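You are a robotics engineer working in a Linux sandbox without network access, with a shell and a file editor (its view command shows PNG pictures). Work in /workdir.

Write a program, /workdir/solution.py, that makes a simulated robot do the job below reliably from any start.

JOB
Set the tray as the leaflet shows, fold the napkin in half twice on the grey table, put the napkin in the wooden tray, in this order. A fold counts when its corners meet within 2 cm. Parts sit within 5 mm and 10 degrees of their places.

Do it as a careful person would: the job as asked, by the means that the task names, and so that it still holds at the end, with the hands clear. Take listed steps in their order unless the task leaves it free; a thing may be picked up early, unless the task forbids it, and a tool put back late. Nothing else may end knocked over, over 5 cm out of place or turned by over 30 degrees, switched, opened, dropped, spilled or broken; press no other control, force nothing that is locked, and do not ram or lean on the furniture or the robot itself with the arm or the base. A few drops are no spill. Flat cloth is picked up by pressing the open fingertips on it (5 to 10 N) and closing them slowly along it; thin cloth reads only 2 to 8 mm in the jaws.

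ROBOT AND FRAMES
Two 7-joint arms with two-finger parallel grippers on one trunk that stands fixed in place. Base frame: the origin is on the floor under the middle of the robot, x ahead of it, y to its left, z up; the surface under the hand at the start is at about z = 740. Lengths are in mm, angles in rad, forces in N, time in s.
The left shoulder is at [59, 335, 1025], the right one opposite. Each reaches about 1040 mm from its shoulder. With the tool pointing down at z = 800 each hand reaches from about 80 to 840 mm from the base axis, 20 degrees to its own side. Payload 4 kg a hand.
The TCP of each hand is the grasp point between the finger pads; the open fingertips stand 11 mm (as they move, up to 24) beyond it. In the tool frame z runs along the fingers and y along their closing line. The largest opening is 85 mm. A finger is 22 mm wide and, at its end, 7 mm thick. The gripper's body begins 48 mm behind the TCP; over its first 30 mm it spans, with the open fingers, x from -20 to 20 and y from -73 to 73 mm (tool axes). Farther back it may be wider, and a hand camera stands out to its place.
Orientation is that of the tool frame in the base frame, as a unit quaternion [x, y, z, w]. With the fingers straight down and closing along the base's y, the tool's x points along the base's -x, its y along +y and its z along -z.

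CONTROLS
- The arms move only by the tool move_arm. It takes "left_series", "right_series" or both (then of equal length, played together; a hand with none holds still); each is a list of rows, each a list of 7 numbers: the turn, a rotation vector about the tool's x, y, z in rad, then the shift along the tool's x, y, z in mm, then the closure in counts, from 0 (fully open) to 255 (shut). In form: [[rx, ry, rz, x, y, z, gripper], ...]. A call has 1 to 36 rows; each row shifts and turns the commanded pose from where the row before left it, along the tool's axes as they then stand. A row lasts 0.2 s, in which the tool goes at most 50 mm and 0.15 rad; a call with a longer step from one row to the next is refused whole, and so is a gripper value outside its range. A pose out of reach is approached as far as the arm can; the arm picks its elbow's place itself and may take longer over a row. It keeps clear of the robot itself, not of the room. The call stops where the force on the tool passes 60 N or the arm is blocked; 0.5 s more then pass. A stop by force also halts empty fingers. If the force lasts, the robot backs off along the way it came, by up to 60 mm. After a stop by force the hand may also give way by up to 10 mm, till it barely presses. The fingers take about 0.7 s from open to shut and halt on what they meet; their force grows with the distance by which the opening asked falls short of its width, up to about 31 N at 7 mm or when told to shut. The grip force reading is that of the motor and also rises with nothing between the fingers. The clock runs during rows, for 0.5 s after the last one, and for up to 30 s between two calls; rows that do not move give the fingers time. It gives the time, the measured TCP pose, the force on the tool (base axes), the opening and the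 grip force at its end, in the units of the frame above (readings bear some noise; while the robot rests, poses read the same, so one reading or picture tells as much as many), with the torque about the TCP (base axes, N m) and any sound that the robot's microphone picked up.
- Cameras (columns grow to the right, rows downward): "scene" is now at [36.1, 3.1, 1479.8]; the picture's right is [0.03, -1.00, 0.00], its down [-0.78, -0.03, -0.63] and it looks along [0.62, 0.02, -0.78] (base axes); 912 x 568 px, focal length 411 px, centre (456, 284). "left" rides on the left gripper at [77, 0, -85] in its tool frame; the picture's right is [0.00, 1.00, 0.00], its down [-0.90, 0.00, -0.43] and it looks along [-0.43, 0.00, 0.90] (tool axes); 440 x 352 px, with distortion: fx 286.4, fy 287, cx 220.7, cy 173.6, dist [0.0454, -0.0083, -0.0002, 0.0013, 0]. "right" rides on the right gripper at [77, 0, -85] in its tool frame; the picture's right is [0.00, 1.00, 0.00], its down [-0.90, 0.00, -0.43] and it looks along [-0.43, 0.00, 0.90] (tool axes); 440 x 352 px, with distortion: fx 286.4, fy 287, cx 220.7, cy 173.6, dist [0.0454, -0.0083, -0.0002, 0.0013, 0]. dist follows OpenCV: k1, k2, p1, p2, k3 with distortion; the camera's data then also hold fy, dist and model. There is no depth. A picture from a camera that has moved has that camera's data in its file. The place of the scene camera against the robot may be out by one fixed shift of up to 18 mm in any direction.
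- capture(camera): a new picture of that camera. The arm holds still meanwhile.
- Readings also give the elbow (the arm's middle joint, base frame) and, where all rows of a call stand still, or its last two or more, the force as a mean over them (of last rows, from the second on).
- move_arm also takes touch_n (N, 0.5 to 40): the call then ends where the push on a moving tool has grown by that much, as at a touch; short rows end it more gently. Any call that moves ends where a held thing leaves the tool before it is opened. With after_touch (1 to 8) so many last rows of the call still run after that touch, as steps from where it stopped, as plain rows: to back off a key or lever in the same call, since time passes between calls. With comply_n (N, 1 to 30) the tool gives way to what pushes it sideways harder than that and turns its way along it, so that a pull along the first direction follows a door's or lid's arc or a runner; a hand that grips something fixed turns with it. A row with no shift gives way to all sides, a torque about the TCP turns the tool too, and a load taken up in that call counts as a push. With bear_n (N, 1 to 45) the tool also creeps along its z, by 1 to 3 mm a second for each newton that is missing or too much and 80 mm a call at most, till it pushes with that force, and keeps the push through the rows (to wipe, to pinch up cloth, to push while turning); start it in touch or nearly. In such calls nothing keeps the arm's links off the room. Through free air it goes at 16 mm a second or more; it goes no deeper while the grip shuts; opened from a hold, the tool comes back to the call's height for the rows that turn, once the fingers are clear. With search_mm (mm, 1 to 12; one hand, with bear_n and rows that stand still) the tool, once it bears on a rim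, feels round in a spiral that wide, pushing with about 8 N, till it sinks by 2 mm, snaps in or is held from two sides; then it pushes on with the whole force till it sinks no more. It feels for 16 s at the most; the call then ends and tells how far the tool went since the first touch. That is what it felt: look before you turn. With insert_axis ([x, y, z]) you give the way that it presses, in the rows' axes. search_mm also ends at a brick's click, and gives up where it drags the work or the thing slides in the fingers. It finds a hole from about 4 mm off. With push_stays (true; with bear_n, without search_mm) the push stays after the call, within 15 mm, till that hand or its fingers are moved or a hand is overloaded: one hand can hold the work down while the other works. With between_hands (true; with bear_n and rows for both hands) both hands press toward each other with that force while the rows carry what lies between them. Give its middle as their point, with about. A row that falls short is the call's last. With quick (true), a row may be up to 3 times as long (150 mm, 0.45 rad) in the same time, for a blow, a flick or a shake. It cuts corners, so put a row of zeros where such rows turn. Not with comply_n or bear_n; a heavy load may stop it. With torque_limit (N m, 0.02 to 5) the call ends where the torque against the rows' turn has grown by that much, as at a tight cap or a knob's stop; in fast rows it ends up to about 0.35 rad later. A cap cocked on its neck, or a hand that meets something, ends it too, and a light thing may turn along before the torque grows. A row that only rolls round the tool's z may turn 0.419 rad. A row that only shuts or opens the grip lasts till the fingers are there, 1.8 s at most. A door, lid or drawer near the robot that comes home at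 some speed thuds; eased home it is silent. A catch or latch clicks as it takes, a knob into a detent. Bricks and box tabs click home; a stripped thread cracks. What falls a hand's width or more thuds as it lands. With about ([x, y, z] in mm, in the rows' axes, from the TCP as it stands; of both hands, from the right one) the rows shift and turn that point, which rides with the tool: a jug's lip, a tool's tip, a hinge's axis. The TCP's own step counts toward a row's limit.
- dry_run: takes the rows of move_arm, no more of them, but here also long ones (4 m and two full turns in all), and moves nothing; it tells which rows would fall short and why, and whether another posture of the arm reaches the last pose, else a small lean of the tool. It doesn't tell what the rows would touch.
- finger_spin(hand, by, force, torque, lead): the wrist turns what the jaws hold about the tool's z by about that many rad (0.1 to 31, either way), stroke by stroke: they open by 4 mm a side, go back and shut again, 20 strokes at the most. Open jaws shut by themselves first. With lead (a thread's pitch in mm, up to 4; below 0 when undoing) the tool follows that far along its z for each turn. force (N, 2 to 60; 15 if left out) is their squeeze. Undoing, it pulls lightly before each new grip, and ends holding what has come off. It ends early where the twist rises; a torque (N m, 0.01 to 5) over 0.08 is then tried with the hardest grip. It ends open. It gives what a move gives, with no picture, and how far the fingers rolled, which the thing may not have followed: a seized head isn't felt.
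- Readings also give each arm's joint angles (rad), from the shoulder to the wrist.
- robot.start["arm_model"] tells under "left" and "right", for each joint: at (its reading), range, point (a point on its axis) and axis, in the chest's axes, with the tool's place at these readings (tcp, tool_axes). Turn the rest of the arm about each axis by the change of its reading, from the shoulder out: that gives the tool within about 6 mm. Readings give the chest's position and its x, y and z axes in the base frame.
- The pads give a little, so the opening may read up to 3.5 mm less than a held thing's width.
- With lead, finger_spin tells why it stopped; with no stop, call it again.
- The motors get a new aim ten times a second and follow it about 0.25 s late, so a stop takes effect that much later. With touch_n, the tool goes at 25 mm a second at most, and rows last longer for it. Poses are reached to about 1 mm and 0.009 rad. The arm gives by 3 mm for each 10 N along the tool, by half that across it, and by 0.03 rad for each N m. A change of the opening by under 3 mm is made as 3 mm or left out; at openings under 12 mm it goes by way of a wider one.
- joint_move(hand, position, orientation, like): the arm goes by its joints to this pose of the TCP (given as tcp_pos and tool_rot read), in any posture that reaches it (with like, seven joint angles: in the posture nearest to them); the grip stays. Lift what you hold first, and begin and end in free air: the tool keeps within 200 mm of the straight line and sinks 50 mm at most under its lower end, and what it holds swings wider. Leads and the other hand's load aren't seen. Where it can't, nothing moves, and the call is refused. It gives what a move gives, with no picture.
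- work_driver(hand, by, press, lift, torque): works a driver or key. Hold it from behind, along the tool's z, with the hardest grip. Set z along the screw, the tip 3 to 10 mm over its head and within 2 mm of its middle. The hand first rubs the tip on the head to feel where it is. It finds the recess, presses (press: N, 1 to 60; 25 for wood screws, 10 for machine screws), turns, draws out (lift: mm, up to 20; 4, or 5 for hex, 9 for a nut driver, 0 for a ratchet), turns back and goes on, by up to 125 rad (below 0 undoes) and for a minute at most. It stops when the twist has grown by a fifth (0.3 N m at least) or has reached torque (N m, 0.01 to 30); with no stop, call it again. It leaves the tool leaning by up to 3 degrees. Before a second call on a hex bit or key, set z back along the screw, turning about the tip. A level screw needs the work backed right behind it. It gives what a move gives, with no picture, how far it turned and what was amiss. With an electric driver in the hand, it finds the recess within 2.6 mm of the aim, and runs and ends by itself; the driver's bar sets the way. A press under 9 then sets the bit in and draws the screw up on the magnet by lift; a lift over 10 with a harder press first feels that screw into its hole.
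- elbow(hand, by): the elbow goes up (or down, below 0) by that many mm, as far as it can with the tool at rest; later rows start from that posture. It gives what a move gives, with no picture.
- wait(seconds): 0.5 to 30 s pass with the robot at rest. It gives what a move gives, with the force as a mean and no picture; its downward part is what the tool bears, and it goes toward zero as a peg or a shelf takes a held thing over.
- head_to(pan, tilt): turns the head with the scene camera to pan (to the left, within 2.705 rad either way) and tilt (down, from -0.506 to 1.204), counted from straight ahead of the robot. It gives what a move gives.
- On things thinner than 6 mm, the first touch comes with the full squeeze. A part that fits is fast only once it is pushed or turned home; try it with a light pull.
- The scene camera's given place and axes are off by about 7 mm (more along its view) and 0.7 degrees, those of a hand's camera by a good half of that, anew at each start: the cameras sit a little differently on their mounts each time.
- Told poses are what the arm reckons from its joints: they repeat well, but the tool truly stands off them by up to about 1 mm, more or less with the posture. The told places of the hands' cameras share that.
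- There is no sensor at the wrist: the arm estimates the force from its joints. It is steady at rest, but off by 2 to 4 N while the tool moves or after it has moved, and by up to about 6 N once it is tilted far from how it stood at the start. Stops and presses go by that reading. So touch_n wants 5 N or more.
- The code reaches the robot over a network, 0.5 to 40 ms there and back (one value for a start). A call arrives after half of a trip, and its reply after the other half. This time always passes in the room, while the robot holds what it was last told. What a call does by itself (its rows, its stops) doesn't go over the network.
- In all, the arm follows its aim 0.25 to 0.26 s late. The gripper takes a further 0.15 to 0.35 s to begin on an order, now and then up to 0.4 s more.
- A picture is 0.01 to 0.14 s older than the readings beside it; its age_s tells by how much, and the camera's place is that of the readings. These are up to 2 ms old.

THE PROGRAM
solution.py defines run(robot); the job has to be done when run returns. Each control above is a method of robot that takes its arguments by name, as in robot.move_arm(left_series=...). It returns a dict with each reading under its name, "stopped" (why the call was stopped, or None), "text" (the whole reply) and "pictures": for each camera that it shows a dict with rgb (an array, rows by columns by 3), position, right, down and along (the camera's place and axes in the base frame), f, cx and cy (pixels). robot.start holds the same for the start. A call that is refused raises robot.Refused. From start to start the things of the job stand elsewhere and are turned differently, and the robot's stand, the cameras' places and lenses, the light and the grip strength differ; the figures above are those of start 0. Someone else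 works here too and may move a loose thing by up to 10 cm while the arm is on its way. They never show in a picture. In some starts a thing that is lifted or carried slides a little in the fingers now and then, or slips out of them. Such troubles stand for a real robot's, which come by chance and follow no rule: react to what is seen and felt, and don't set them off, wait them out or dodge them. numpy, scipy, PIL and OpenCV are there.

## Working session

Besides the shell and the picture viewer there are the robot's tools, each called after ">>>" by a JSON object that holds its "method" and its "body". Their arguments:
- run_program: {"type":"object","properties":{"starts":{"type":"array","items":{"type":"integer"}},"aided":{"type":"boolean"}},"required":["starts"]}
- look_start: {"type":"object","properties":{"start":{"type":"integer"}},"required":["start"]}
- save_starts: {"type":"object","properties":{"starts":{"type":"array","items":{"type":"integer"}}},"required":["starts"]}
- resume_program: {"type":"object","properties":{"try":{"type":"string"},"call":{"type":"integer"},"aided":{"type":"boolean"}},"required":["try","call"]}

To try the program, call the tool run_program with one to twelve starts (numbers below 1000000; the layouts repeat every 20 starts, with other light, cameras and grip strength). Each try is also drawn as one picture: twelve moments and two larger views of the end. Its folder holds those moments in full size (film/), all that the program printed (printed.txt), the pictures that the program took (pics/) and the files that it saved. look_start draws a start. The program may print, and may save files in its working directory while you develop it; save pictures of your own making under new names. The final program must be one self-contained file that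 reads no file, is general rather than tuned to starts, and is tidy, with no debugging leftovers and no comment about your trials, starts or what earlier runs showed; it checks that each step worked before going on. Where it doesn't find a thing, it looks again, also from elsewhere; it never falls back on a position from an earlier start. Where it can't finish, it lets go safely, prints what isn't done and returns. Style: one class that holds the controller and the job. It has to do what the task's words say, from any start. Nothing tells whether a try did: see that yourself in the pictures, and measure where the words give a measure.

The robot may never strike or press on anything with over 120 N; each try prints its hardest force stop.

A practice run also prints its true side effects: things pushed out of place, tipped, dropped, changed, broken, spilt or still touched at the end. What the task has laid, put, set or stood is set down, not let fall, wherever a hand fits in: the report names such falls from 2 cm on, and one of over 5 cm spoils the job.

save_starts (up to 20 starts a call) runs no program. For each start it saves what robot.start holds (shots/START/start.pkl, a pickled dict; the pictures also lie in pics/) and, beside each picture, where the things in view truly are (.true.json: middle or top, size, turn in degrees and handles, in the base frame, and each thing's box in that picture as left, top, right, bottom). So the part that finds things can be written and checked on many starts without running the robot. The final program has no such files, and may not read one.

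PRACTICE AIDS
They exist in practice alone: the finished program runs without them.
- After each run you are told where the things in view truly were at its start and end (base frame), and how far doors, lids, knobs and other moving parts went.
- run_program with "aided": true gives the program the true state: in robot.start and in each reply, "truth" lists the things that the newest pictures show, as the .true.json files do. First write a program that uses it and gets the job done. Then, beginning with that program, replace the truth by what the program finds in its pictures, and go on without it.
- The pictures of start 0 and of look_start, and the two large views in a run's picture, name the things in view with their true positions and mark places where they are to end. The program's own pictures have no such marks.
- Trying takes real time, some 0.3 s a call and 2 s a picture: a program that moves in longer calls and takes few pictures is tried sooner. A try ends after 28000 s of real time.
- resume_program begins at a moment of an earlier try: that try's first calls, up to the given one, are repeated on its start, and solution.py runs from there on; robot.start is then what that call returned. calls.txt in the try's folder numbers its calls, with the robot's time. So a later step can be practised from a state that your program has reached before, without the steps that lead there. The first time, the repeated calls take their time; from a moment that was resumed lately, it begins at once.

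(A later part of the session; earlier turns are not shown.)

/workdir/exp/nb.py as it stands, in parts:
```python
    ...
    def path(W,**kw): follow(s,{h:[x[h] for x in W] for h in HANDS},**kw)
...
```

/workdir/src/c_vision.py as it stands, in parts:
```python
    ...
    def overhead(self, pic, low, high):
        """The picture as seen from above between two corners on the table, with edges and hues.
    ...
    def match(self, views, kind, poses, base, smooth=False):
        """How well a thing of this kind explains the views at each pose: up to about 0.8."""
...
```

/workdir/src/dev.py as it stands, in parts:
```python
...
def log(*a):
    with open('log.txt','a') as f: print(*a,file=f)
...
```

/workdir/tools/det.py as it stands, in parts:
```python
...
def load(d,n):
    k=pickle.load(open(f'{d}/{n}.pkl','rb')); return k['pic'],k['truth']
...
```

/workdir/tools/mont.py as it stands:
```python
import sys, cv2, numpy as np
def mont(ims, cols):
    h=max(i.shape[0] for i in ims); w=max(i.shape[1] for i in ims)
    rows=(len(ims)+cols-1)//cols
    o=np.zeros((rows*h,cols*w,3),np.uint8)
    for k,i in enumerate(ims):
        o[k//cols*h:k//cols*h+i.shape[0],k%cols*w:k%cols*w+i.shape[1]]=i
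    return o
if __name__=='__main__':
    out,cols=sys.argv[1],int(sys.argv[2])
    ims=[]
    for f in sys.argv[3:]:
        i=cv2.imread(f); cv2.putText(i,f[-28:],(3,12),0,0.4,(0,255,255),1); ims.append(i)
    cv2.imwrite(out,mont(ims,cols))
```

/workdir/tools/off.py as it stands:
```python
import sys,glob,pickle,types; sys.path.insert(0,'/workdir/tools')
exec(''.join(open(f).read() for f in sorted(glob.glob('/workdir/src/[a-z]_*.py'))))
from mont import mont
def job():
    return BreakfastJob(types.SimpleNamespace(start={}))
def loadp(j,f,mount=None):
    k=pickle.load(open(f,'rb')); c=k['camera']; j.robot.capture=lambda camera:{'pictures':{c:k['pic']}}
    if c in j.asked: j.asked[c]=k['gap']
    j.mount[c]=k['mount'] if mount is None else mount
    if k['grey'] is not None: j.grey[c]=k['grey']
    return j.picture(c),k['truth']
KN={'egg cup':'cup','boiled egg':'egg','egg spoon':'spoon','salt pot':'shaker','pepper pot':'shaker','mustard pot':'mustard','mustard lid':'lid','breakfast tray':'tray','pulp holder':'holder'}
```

>>> {"method": "run_program", "body": {"starts": [0,2,17,7], "aided": true}}

```text
start 0: the program ran to its end; ended at 168 s after 70 calls; force stops 0; side effects: bt napkin is still touched; picture: runs/044_start0/film.png
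truly, at the start (base frame, mm): breakfast tray middle [717.0, -252.0, 751.0], turned 100.0 degrees; egg cup middle [463.0, -140.0, 758.0], turned 90.0 degrees; boiled egg middle [499.0, 12.0, 772.0], turned 90.0 degrees; egg cup middle [531.0, -153.0, 758.0], turned 90.0 degrees; boiled egg middle [499.0, -62.0, 772.0], turned 90.0 degrees; egg spoon middle [493.0, -227.0, 748.0], turned -84.0 degrees; egg spoon middle [472.0, -289.0, 748.0], turned 102.0 degrees; salt pot middle [469.0, -373.0, 768.0], turned -24.0 degrees; pepper pot middle [415.0, -359.0, 768.0], turned 13.0 degrees; mustard pot middle [536.0, -370.0, 757.0], turned -4.0 degrees; mustard lid middle [480.0, 159.0, 754.0], turned 70.0 degrees; napkin middle [710.0, 268.0, 740.0], its own corners [[528.0, 395.0, 741.0], [582.0, 97.0, 741.0], [882.0, 146.0, 741.0], [827.0, 444.0, 741.0]], 100% lying open; grey table top [747.0, 34.0, 740.0], turned 90.0 degrees; wooden tray top [731.0, -330.0, 748.0], turned 100.0 degrees; pulp holder middle [499.0, -25.0, 749.0], turned 90.0 degrees
truly, at the end (base frame, mm): breakfast tray middle [717.0, -252.0, 751.0], turned 100.0 degrees; boiled egg middle [704.0, -191.0, 780.0], turned 50.0 degrees; boiled egg middle [499.0, -62.0, 772.0], turned 90.0 degrees; mustard lid middle [696.0, -120.0, 772.0], turned 17.0 degrees; napkin middle [573.0, 153.0, 766.0], its own corners [[595.0, 71.0, 877.0], [587.0, 71.0, 870.0], [646.0, 135.0, 742.0], [641.0, 138.0, 741.0]], 27% lying open; pulp holder middle [499.0, -25.0, 749.0], turned 90.0 degrees; breakfast leaflet middle [976.0, -166.0, 873.0], turned -90.0 degrees

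start 2: the program ran to its end; ended at 174 s after 72 calls; force stops 0; side effects: bt napkin is still touched; picture: runs/044_start2/film.png
truly, at the start (base frame, mm): breakfast tray middle [723.0, -246.0, 751.0], turned 87.0 degrees; egg cup middle [459.0, -159.0, 758.0], turned 90.0 degrees; boiled egg middle [490.0, -4.0, 772.0], turned 68.0 degrees; egg cup middle [531.0, -153.0, 758.0], turned 90.0 degrees; boiled egg middle [662.0, 8.0, 768.0], turned 123.0 degrees; egg spoon middle [497.0, -217.0, 748.0], turned -89.0 degrees; egg spoon middle [479.0, -279.0, 748.0], turned -95.0 degrees; salt pot middle [550.0, -377.0, 768.0], turned 169.0 degrees; pepper pot middle [434.0, -357.0, 768.0], turned 46.0 degrees; mustard pot middle [491.0, -345.0, 757.0], turned 95.0 degrees; mustard lid middle [473.0, 147.0, 754.0], turned 60.0 degrees; napkin middle [712.0, 258.0, 740.0], its own corners [[587.0, 441.0, 741.0], [533.0, 143.0, 741.0], [830.0, 83.0, 741.0], [885.0, 381.0, 741.0]], 100% lying open; grey table top [747.0, 34.0, 740.0], turned 90.0 degrees; wooden tray top [719.0, -326.0, 748.0], turned 87.0 degrees; pulp holder middle [476.0, -38.0, 749.0], turned 68.0 degrees
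truly, at the end (base frame, mm): breakfast tray middle [723.0, -246.0, 751.0], turned 87.0 degrees; egg cup middle [459.0, -159.0, 758.0], turned 90.0 degrees; boiled egg middle [725.0, -183.0, 780.0], turned 31.0 degrees; egg cup middle [531.0, -153.0, 758.0], turned 90.0 degrees; boiled egg middle [798.0, -187.0, 780.0], turned 94.0 degrees; egg spoon middle [497.0, -217.0, 748.0], turned -89.0 degrees; mustard lid middle [735.0, -108.0, 772.0], turned 13.0 degrees; napkin middle [577.0, 150.0, 770.0], its own corners [[590.0, 64.0, 885.0], [582.0, 64.0, 877.0], [630.0, 131.0, 742.0], [624.0, 134.0, 741.0]], 27% lying open; grey table top [747.0, 34.0, 740.0], turned 90.0 degrees; pulp holder middle [476.0, -38.0, 749.0], turned 68.0 degrees; breakfast leaflet middle [983.0, -125.0, 873.0], turned -89.0 degrees

start 17: the program ran to its end; ended at 165 s after 71 calls; force stops 0; side effects: bt napkin is still touched; picture: runs/044_start17/film.png
truly, at the start (base frame, mm): breakfast tray middle [722.0, -145.0, 751.0], turned -88.0 degrees; egg cup middle [541.0, -78.0, 758.0], turned 63.0 degrees; boiled egg middle [456.0, 61.0, 772.0], turned 94.0 degrees; egg cup middle [485.0, -376.0, 758.0], turned -67.0 degrees; boiled egg middle [460.0, -91.0, 768.0], turned -125.0 degrees; egg spoon middle [511.0, -180.0, 748.0], turned -95.0 degrees; egg spoon middle [528.0, -271.0, 748.0], turned -102.0 degrees; salt pot middle [555.0, -339.0, 768.0], turned 70.0 degrees; pepper pot middle [441.0, -313.0, 768.0], turned 86.0 degrees; mustard pot middle [671.0, -387.0, 757.0], turned 81.0 degrees; mustard lid middle [459.0, 150.0, 754.0], turned -66.0 degrees; napkin middle [691.0, 238.0, 740.0], its own corners [[545.0, 406.0, 741.0], [525.0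, 104.0, 741.0], [828.0, 78.0, 741.0], [848.0, 379.0, 741.0]], 100% lying open; grey table top [747.0, 34.0, 740.0], turned 90.0 degrees; wooden tray top [719.0, -65.0, 748.0], turned -88.0 degrees; pulp holder middle [458.0, 24.0, 749.0], turned 94.0 degrees
truly, at the end (base frame, mm): breakfast tray middle [722.0, -145.0, 751.0], turned -88.0 degrees; egg cup middle [541.0, -78.0, 758.0], turned 63.0 degrees; boiled egg middle [726.0, -208.0, 780.0], turned 46.0 degrees; boiled egg middle [460.0, -91.0, 768.0], turned -125.0 degrees; egg spoon middle [511.0, -180.0, 748.0], turned -95.0 degrees; mustard lid middle [730.0, -280.0, 772.0], turned -115.0 degrees; napkin middle [576.0, 151.0, 771.0], its own corners [[590.0, 61.0, 888.0], [583.0, 63.0, 878.0], [616.0, 134.0, 742.0], [611.0, 139.0, 741.0]], 27% lying open; grey table top [747.0, 34.0, 740.0], turned 90.0 degrees; pulp holder middle [458.0, 24.0, 749.0], turned 94.0 degrees; breakfast leaflet middle [968.0, -152.0, 873.0], turned -89.0 degrees

start 7: the program ran to its end; ended at 156 s after 69 calls; force stops 0; side effects: bt napkin is still touched; picture: runs/044_start7/film.png
truly, at the start (base frame, mm): breakfast tray middle [738.0, -137.0, 751.0], turned -88.0 degrees; egg cup middle [564.0, -81.0, 758.0], turned 61.0 degrees; boiled egg middle [480.0, 39.0, 772.0], turned 93.0 degrees; egg cup middle [471.0, -121.0, 758.0], turned 69.0 degrees; boiled egg middle [484.0, -35.0, 772.0], turned 93.0 degrees; egg spoon middle [493.0, -193.0, 748.0], turned -94.0 degrees; egg spoon middle [516.0, -247.0, 748.0], turned -89.0 degrees; salt pot middle [565.0, -369.0, 768.0], turned -133.0 degrees; pepper pot middle [497.0, -316.0, 768.0], turned 82.0 degrees; mustard pot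 middle [500.0, -376.0, 757.0], turned -2.0 degrees; mustard lid middle [459.0, 127.0, 754.0], turned -15.0 degrees; napkin middle [716.0, 256.0, 740.0], its own corners [[586.0, 436.0, 741.0], [538.0, 137.0, 741.0], [838.0, 84.0, 741.0], [885.0, 382.0, 741.0]], 100% lying open; grey table top [747.0, 34.0, 740.0], turned 90.0 degrees; wooden tray top [736.0, -57.0, 748.0], turned -88.0 degrees; pulp holder middle [482.0, 2.0, 749.0], turned 93.0 degrees
truly, at the end (base frame, mm): breakfast tray middle [738.0, -137.0, 751.0], turned -88.0 degrees; egg cup middle [564.0, -81.0, 758.0], turned 61.0 degrees; boiled egg middle [742.0, -200.0, 780.0], turned 51.0 degrees; egg cup middle [471.0, -121.0, 758.0], turned 69.0 degrees; boiled egg middle [484.0, -35.0, 772.0], turned 93.0 degrees; egg spoon middle [493.0, -193.0, 748.0], turned -94.0 degrees; mustard lid middle [741.0, -274.0, 772.0], turned -67.0 degrees; napkin middle [575.0, 157.0, 766.0], its own corners [[589.0, 73.0, 875.0], [577.0, 73.0, 864.0], [635.0, 129.0, 742.0], [630.0, 134.0, 741.0]], 27% lying open; grey table top [747.0, 34.0, 740.0], turned 90.0 degrees; pulp holder middle [482.0, 2.0, 749.0], turned 93.0 degrees
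```

```bash
cd /workdir; for d in runs/044_*; do echo == $d; grep -E "^(Q|PAR)|SHORT|refus" $d/log.txt | cut -c1-120 | tr -s ' ' | head -12; done
```

```text
== runs/044_start0
PAR (0,)
Q 0 [ 0.1 2.1 -2.4 0.9 -1.7] [ -93. 1267.]
Q e [ 0.1 2.1 -2.4 0.9 -1.7] [ -93. 1267.]
Q 1 [ 0. 2.3 -2.7 1. -1.7] [ -73. 1286.]
Q 2 [-0.3 2.2 -2.5 0.6 -2.4] [-187. 1345.]
Q 3 [-0.8 1.9 -2.6 0.1 -2.9] [-320. 1274.]
Q 4 [-0.9 1.7 -2.8 0.1 -3.1] [-331. 1220.]
 [62] SHORT ['right(row 3: joint 5, 7 at its end (1 is at the shoulder); short by 7.0 mm and 0']
 [66] SHORT ['right(row 1: joint 5, 7 at its end (1 is at the shoulder); short by 11.0 mm and ']
 refused joint_move it found no way there; nothing moved
 [67] SHORT ['right(row 1: joint 5, 7 at its end (1 is at the shoulder); short by 9.0 mm and 0']
== runs/044_start17
PAR (0, 2, 3)
Q 0 [ 0.1 2.1 -2.4 0.9 -1.7] [ -95. 1266.]
Q e [ 0.1 2.1 -2.4 0.9 -1.7] [ -95. 1265.]
Q 1 [ 0. 2.3 -2.7 1. -1.7] [ -69. 1288.]
Q 2 [-0.3 2.2 -2.5 0.6 -2.3] [-188. 1344.]
Q e [-0.1 2.2 -2.4 0.7 -2.5] [-156. 1350.]
Q 3 [-0.8 1.8 -2.7 0.1 -2.9] [-317. 1273.]
Q e [-0.8 1.8 -2.7 0.1 -2.9] [-318. 1272.]
Q 4 [-0.9 1.7 -2.8 0. -3.1] [-322. 1220.]
 [63] SHORT ['right(row 3: joint 5, 7 at its end (1 is at the shoulder); short by 7.0 mm and 0']
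 [67] SHORT ['right(row 1: joint 5, 7 at its end (1 is at the shoulder); short by 11.0 mm and ']
 refused joint_move it found no way there; nothing moved
== runs/044_start2
PAR (2,)
Q 0 [ 0.1 2.1 -2.4 0.9 -1.7] [ -96. 1266.]
Q 1 [ 0. 2.3 -2.7 1. -1.7] [ -70. 1285.]
Q 2 [-0.3 2.2 -2.5 0.6 -2.3] [-191. 1344.]
Q e [-0.1 2.2 -2.4 0.7 -2.5] [-159. 1350.]
Q 3 [-0.8 1.9 -2.7 0.1 -2.9] [-318. 1275.]
Q 4 [-0.9 1.7 -2.8 0. -3.1] [-329. 1221.]
 [64] SHORT ['right(row 3: joint 5, 7 at its end (1 is at the shoulder); short by 7.0 mm and 0']
 [68] SHORT ['right(row 1: joint 5, 7 at its end (1 is at the shoulder); short by 11.0 mm and ']
 refused joint_move it found no way there; nothing moved
 [69] SHORT ['right(row 1: joint 5, 7 at its end (1 is at the shoulder); short by 9.0 mm and 0']
== runs/044_start7
PAR (1,)
Q 0 [ 0.1 2.1 -2.4 0.9 -1.7] [ -93. 1265.]
Q 1 [ 0. 2.3 -2.7 1. -1.6] [ -69. 1288.]
Q e [ 0. 2.3 -2.7 1. -1.6] [ -70. 1288.]
Q 2 [-0.3 2.2 -2.5 0.6 -2.4] [-188. 1346.]
Q 3 [-0.8 1.9 -2.6 0.1 -2.9] [-318. 1274.]
Q 4 [-0.9 1.7 -2.8 0. -3.1] [-330. 1220.]
 [61] SHORT ['right(row 3: joint 5, 7 at its end (1 is at the shoulder); short by 7.0 mm and 0']
 [65] SHORT ['right(row 1: joint 5, 7 at its end (1 is at the shoulder); short by 11.0 mm and ']
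 refused joint_move it found no way there; nothing moved
 [66] SHORT ['right(row 1: joint 5, 7 at its end (1 is at the shoulder); short by 9.0 mm and 0']
```

```bash
cd /workdir; grep -h MOVED runs/03[0-3]_*/log.txt /dev/null | cut -c1-170 | head -14; echo; grep -l MOVED runs/0[34]*/log.txt | wc -l; grep MOVED runs/04*/log.txt runs/03[4-9]*/log.txt | cut -c6-170 | head -12; python3 - <<'E'
import json,glob,numpy as np
for k in range(20):
    import pickle
    fs=glob.glob(f'/workdir/shots/{k}/pics/*scene*.true.json')
    T=json.load(open(fs[0])); T=T if isinstance(T,list) else T.get('things',T)
    g=lambda n:[t for t in T if t['name']==n]
    h=g('pulp holder'); e=g('boiled egg')
    print(k,[int(np.linalg.norm(np.array(x['centre'][:2])-h[0]['centre'][:2])) for x in e] if h else None,end='; ')
E
```

```text
  [151] MOVED egg cup [[797.0, -188.0, 770.0], [725.0, -183.0, 770.0]] -> [ 800. -187.  770.] tcp [ 798. -187.  812.]
  [169] MOVED egg cup [[506.0, -234.0, 770.0], [580.0, -227.0, 770.0]] -> [ 506. -233.  864.] tcp [ 503. -233.  889.]
  [170] MOVED egg cup [[506.0, -233.0, 864.0], [580.0, -227.0, 770.0]] -> [ 509. -234.  877.] tcp [ 506. -234.  902.]
  [172] MOVED egg cup [[509.0, -234.0, 877.0], [580.0, -227.0, 770.0]] -> [ 511. -235.  806.] tcp [ 507. -234.  831.]
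  [173] MOVED egg cup [[511.0, -235.0, 806.0], [580.0, -227.0, 770.0]] -> [ 510. -235.  781.] tcp [ 507. -234.  806.]
  [174] MOVED egg cup [[510.0, -235.0, 781.0], [580.0, -227.0, 770.0]] -> [ 507. -236.  770.] tcp [ 507. -234.  807.]
  [162] MOVED egg cup [[743.0, -198.0, 770.0], [668.0, -201.0, 770.0]] -> [ 668. -202.  864.] tcp [ 664. -204.  889.]
  [163] MOVED egg cup [[743.0, -198.0, 770.0], [668.0, -202.0, 864.0]] -> [ 671. -201.  876.] tcp [ 667. -203.  901.]
  [165] MOVED egg cup [[743.0, -198.0, 770.0], [671.0, -201.0, 876.0]] -> [ 672. -202.  806.] tcp [ 668. -204.  831.]
  [166] MOVED egg cup [[743.0, -198.0, 770.0], [672.0, -202.0, 806.0]] -> [ 672. -202.  782.] tcp [ 668. -204.  807.]
  [167] MOVED egg cup [[743.0, -198.0, 770.0], [672.0, -202.0, 782.0]] -> [ 669. -202.  770.] tcp [ 668. -204.  807.]
  [177] MOVED egg cup [[743.0, -198.0, 770.0], [669.0, -201.0, 770.0]] -> [ 668. -202.  864.] tcp [ 665. -203.  889.]
  [178] MOVED egg cup [[743.0, -198.0, 770.0], [668.0, -202.0, 864.0]] -> [ 671. -203.  876.] tcp [ 668. -204.  901.]
  [180] MOVED egg cup [[743.0, -198.0, 770.0], [671.0, -203.0, 876.0]] -> [ 671. -201.  807.] tcp [ 668. -202.  832.]

77
040_start0/log.txt:  [3] MOVED mustard lid [[480.0, 159.0, 754.0]] -> [481. 158. 854.] tcp [475. 154. 876.]
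040_start0/log.txt:  [4] MOVED mustard lid [[481.0, 158.0, 854.0]] -> [ 696. -119.  772.] tcp [ 687. -118.  897.]
040_start0/log.txt:  [6] MOVED boiled egg [[499.0, 12.0, 772.0], [499.0, -62.0, 772.0]] -> [500.  11. 872.] tcp [494.   7. 883.]
040_start0/log.txt:  [7] MOVED boiled egg [[500.0, 11.0, 872.0], [499.0, -62.0, 772.0]] -> [ 706. -191.  780.] tcp [ 698. -191.  890.]
040_start0/log.txt:  [71] MOVED boiled egg [[706.0, -191.0, 780.0], [499.0, -62.0, 772.0]] -> [497. -70. 772.] tcp [514.  29. 846.]
040_start0/log.txt:  [71] MOVED pulp holder [[499.0, -25.0, 749.0]] -> [498. -30. 749.] tcp [514.  29. 846.]
040_start11/log.txt:  [3] MOVED mustard lid [[350.0, 147.0, 754.0]] -> [352. 149. 853.] tcp [347. 141. 876.]
040_start11/log.txt:  [4] MOVED mustard lid [[352.0, 149.0, 853.0]] -> [ 598. -274.  772.] tcp [ 589. -274.  896.]
040_start11/log.txt:  [6] MOVED boiled egg [[404.0, 36.0, 772.0], [392.0, -37.0, 772.0]] -> [405.  35. 872.] tcp [400.  31. 884.]
040_start11/log.txt:  [7] MOVED boiled egg [[405.0, 35.0, 872.0], [392.0, -37.0, 772.0]] -> [ 606. -203.  780.] tcp [ 598. -202.  891.]
040_start11/log.txt:  [71] MOVED boiled egg [[606.0, -203.0, 780.0], [392.0, -37.0, 772.0]] -> [390. -44. 772.] tcp [425.  54. 846.]
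040_start11/log.txt:  [71] MOVED pulp holder [[398.0, 0.0, 749.0]] -> [397.  -5. 749.] tcp [425.  54. 846.]
0 [37, 37]; 1 [37, 239]; 2 [36, 191]; 3 [187, 37]; 4 [37, 95]; 5 [37, 215]; 6 [37, 37]; 7 [37, 37]; 8 [37, 37]; 9 [37, 37]; 10 [37, 37]; 11 [36, 37]; 12 [245, 37]; 13 [37, 36]; 14 [36, 37]; 15 [37, 37]; 16 [37, 36]; 17 [37, 115]; 18 [36, 37]; 19 [228, 37]; 
```

```bash
cd /workdir; python3 - <<'E'
import re,glob,numpy as np,ast
n=0
for f in sorted(glob.glob('runs/*/log.txt')):
    for l in open(f):
        m=re.match(r'\s+\[(\d+)\] MOVED ([a-z ]+) (\[\[.*\]\]) -> \[(.*)\] tcp \[(.*)\]',l)
        if not m: continue
        old=np.array(ast.literal_eval(m[3])); new=np.array(m[4].split(),float); tcp=np.array(m[5].split(),float)
        i=np.linalg.norm(old-new,axis=1).argmin(); d=old[i]-new
        if 15<np.linalg.norm(d[:2])<125 and abs(d[2])<3 and n<25: n+=1; print(f[5:-8],m[1],m[2],'d',np.linalg.norm(d).round(),'tcp-old',(tcp-old[i]).round())
E
ls runs | grep -E "^03[0-3]" | tr '\n' ' '
```

```text
033_start163 181 egg spoon d 90.0 tcp-old [-4.  1. 22.]
033_start166 110 egg cup d 52.0 tcp-old [ 1.  0. 69.]
033_start171 145 egg cup d 87.0 tcp-old [ 1.  1. 68.]
035_start7 3 mustard lid d 85.0 tcp-old [ -6.  -5. 121.]
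038_start1 11 boiled egg d 74.0 tcp-old [-82.  -8. 109.]
038_start4 10 boiled egg d 72.0 tcp-old [-78.  -8. 110.]
039_start0 68 boiled egg d 34.0 tcp-old [-7. 66. 74.]
039_start0 68 pulp holder d 31.0 tcp-old [-7. 29. 97.]
039_start1 3 mustard lid d 68.0 tcp-old [ -3.  -6. 121.]
039_start1 86 boiled egg d 72.0 tcp-old [  75. -212.  179.]
039_start1 86 pulp holder d 49.0 tcp-old [  82. -178.  201.]
039_start11 68 boiled egg d 33.0 tcp-old [ 8. 70. 75.]
039_start11 68 pulp holder d 30.0 tcp-old [ 2. 33. 98.]
039_start3 68 pulp holder d 24.0 tcp-old [-15.  35.  97.]
039_start3 77 boiled egg d 24.0 tcp-old [  81. -132.  178.]
039_start4 11 boiled egg d 73.0 tcp-old [-81.  -8. 111.]
039_start4 72 pulp holder d 16.0 tcp-old [-8. 45. 97.]
039_start7 70 boiled egg d 34.0 tcp-old [19. 69. 75.]
039_start7 70 pulp holder d 32.0 tcp-old [21. 30. 98.]
039_start8 69 pulp holder d 18.0 tcp-old [-22.  40.  97.]
039_start8 78 boiled egg d 17.0 tcp-old [  53. -177.  178.]
040_start4 10 boiled egg d 77.0 tcp-old [-82.  -9. 110.]
041_start12 3 mustard lid d 81.0 tcp-old [ -4.  -6. 122.]
041_start4 11 boiled egg d 73.0 tcp-old [-81.  -8. 110.]
042_start17 3 mustard lid d 54.0 tcp-old [ -5.  -6. 122.]
030_start120 030_start121 030_start122 030_start123 030_start124 030_start125 030_start126 030_start127 030_start128 030_start129 030_start130 030_start131 031_start122 031_start132 031_start135 032_start140 032_start141 032_start143 032_start144 032_start145 032_start146 032_start147 032_start148 032_start149 032_start150 032_start157 032_start159 033_start160 033_start161 033_start163 033_start166 033_start169 033_start171 033_start173 033_start174 033_start176 033_start178 
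```

```bash
cd /workdir; cat > exp/nm.py <<'E'
import sys; sys.path.insert(0,'/workdir/tools')
from off import *
ims=[]
for d in sorted(glob.glob('/workdir/runs/033_*'))[:10]:
    j=job(); pic,T=loadp(j,d+'/p014.pkl'); k2=pickle.load(open(d+'/p017.pkl','rb')); j.grey['right']=k2['grey']
    n=[t for t in T if t['name']=='napkin'][0]; c=np.array(n['centre'])
    v=j.overhead(pic,c-[220,260,0],c+[220,180,0])
    red=v.warm>0.45; 
    inside=np.zeros(v.warm.shape,np.uint8); C=np.array(n['own_corners'])[:,:2]; cv2.fillPoly(inside,[np.int32(((C-v.low)*v.scale)[:,::-1])],1)
    i=(cv2.erode(inside,np.ones((5,5)))>0)&v.seen; o=(cv2.dilate(inside,np.ones((9,9)))==0)&v.seen&~v.hues['wood']
    print(d[-3:],'warm in',np.percentile(v.warm[i],[10,20,35,50,65,85,95]).round(2),'yel',np.percentile(v.yellow[i],[2,50,98]).round(2),'out',np.percentile(v.warm[o],[50,95]).round(2))
    m=(v.warm>0.14)&(v.yellow<0.6*v.warm)&v.seen
    im=v.rgb.copy(); im[m]=im[m]//2+np.uint8([0,120,0]); ims.append(cv2.resize(im[::-1,::-1,::-1],(260,260)))
cv2.imwrite('/workdir/view/a.png',np.vstack([np.hstack(ims[:5]),np.hstack(ims[5:])]))
E
python3 exp/nm.py
```

```text
160 warm in [0.24 0.27 0.39 0.77 0.95 0.99 1.01] yel [0.01 0.1  0.16] out [-0.    0.01]
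161 warm in [0.25 0.28 0.39 0.69 0.92 0.98 1.  ] yel [0.01 0.09 0.15] out [-0.    0.05]
163 warm in [0.25 0.28 0.4  0.72 0.93 0.99 1.  ] yel [0.01 0.09 0.15] out [-0.    0.04]
166 warm in [0.25 0.28 0.41 0.76 0.92 0.97 1.  ] yel [0.04 0.09 0.15] out [-0.    0.02]
169 warm in [0.25 0.28 0.41 0.79 0.94 0.99 1.01] yel [0.04 0.1  0.18] out [-0.    0.06]
171 warm in [0.25 0.28 0.41 0.77 0.94 0.99 1.01] yel [0.04 0.1  0.16] out [-0.    0.08]
173 warm in [0.25 0.28 0.41 0.76 0.94 0.99 1.01] yel [0.03 0.09 0.16] out [0.   0.07]
174 warm in [0.25 0.28 0.41 0.78 0.95 0.99 1.01] yel [0.04 0.09 0.15] out [0.   0.07]
176 warm in [0.26 0.28 0.41 0.76 0.93 0.98 1.  ] yel [0.05 0.1  0.14] out [0.   0.13]
178 warm in [0.25 0.28 0.41 0.76 0.94 0.99 1.01] yel [0.04 0.09 0.13] out [0.   0.06]
```

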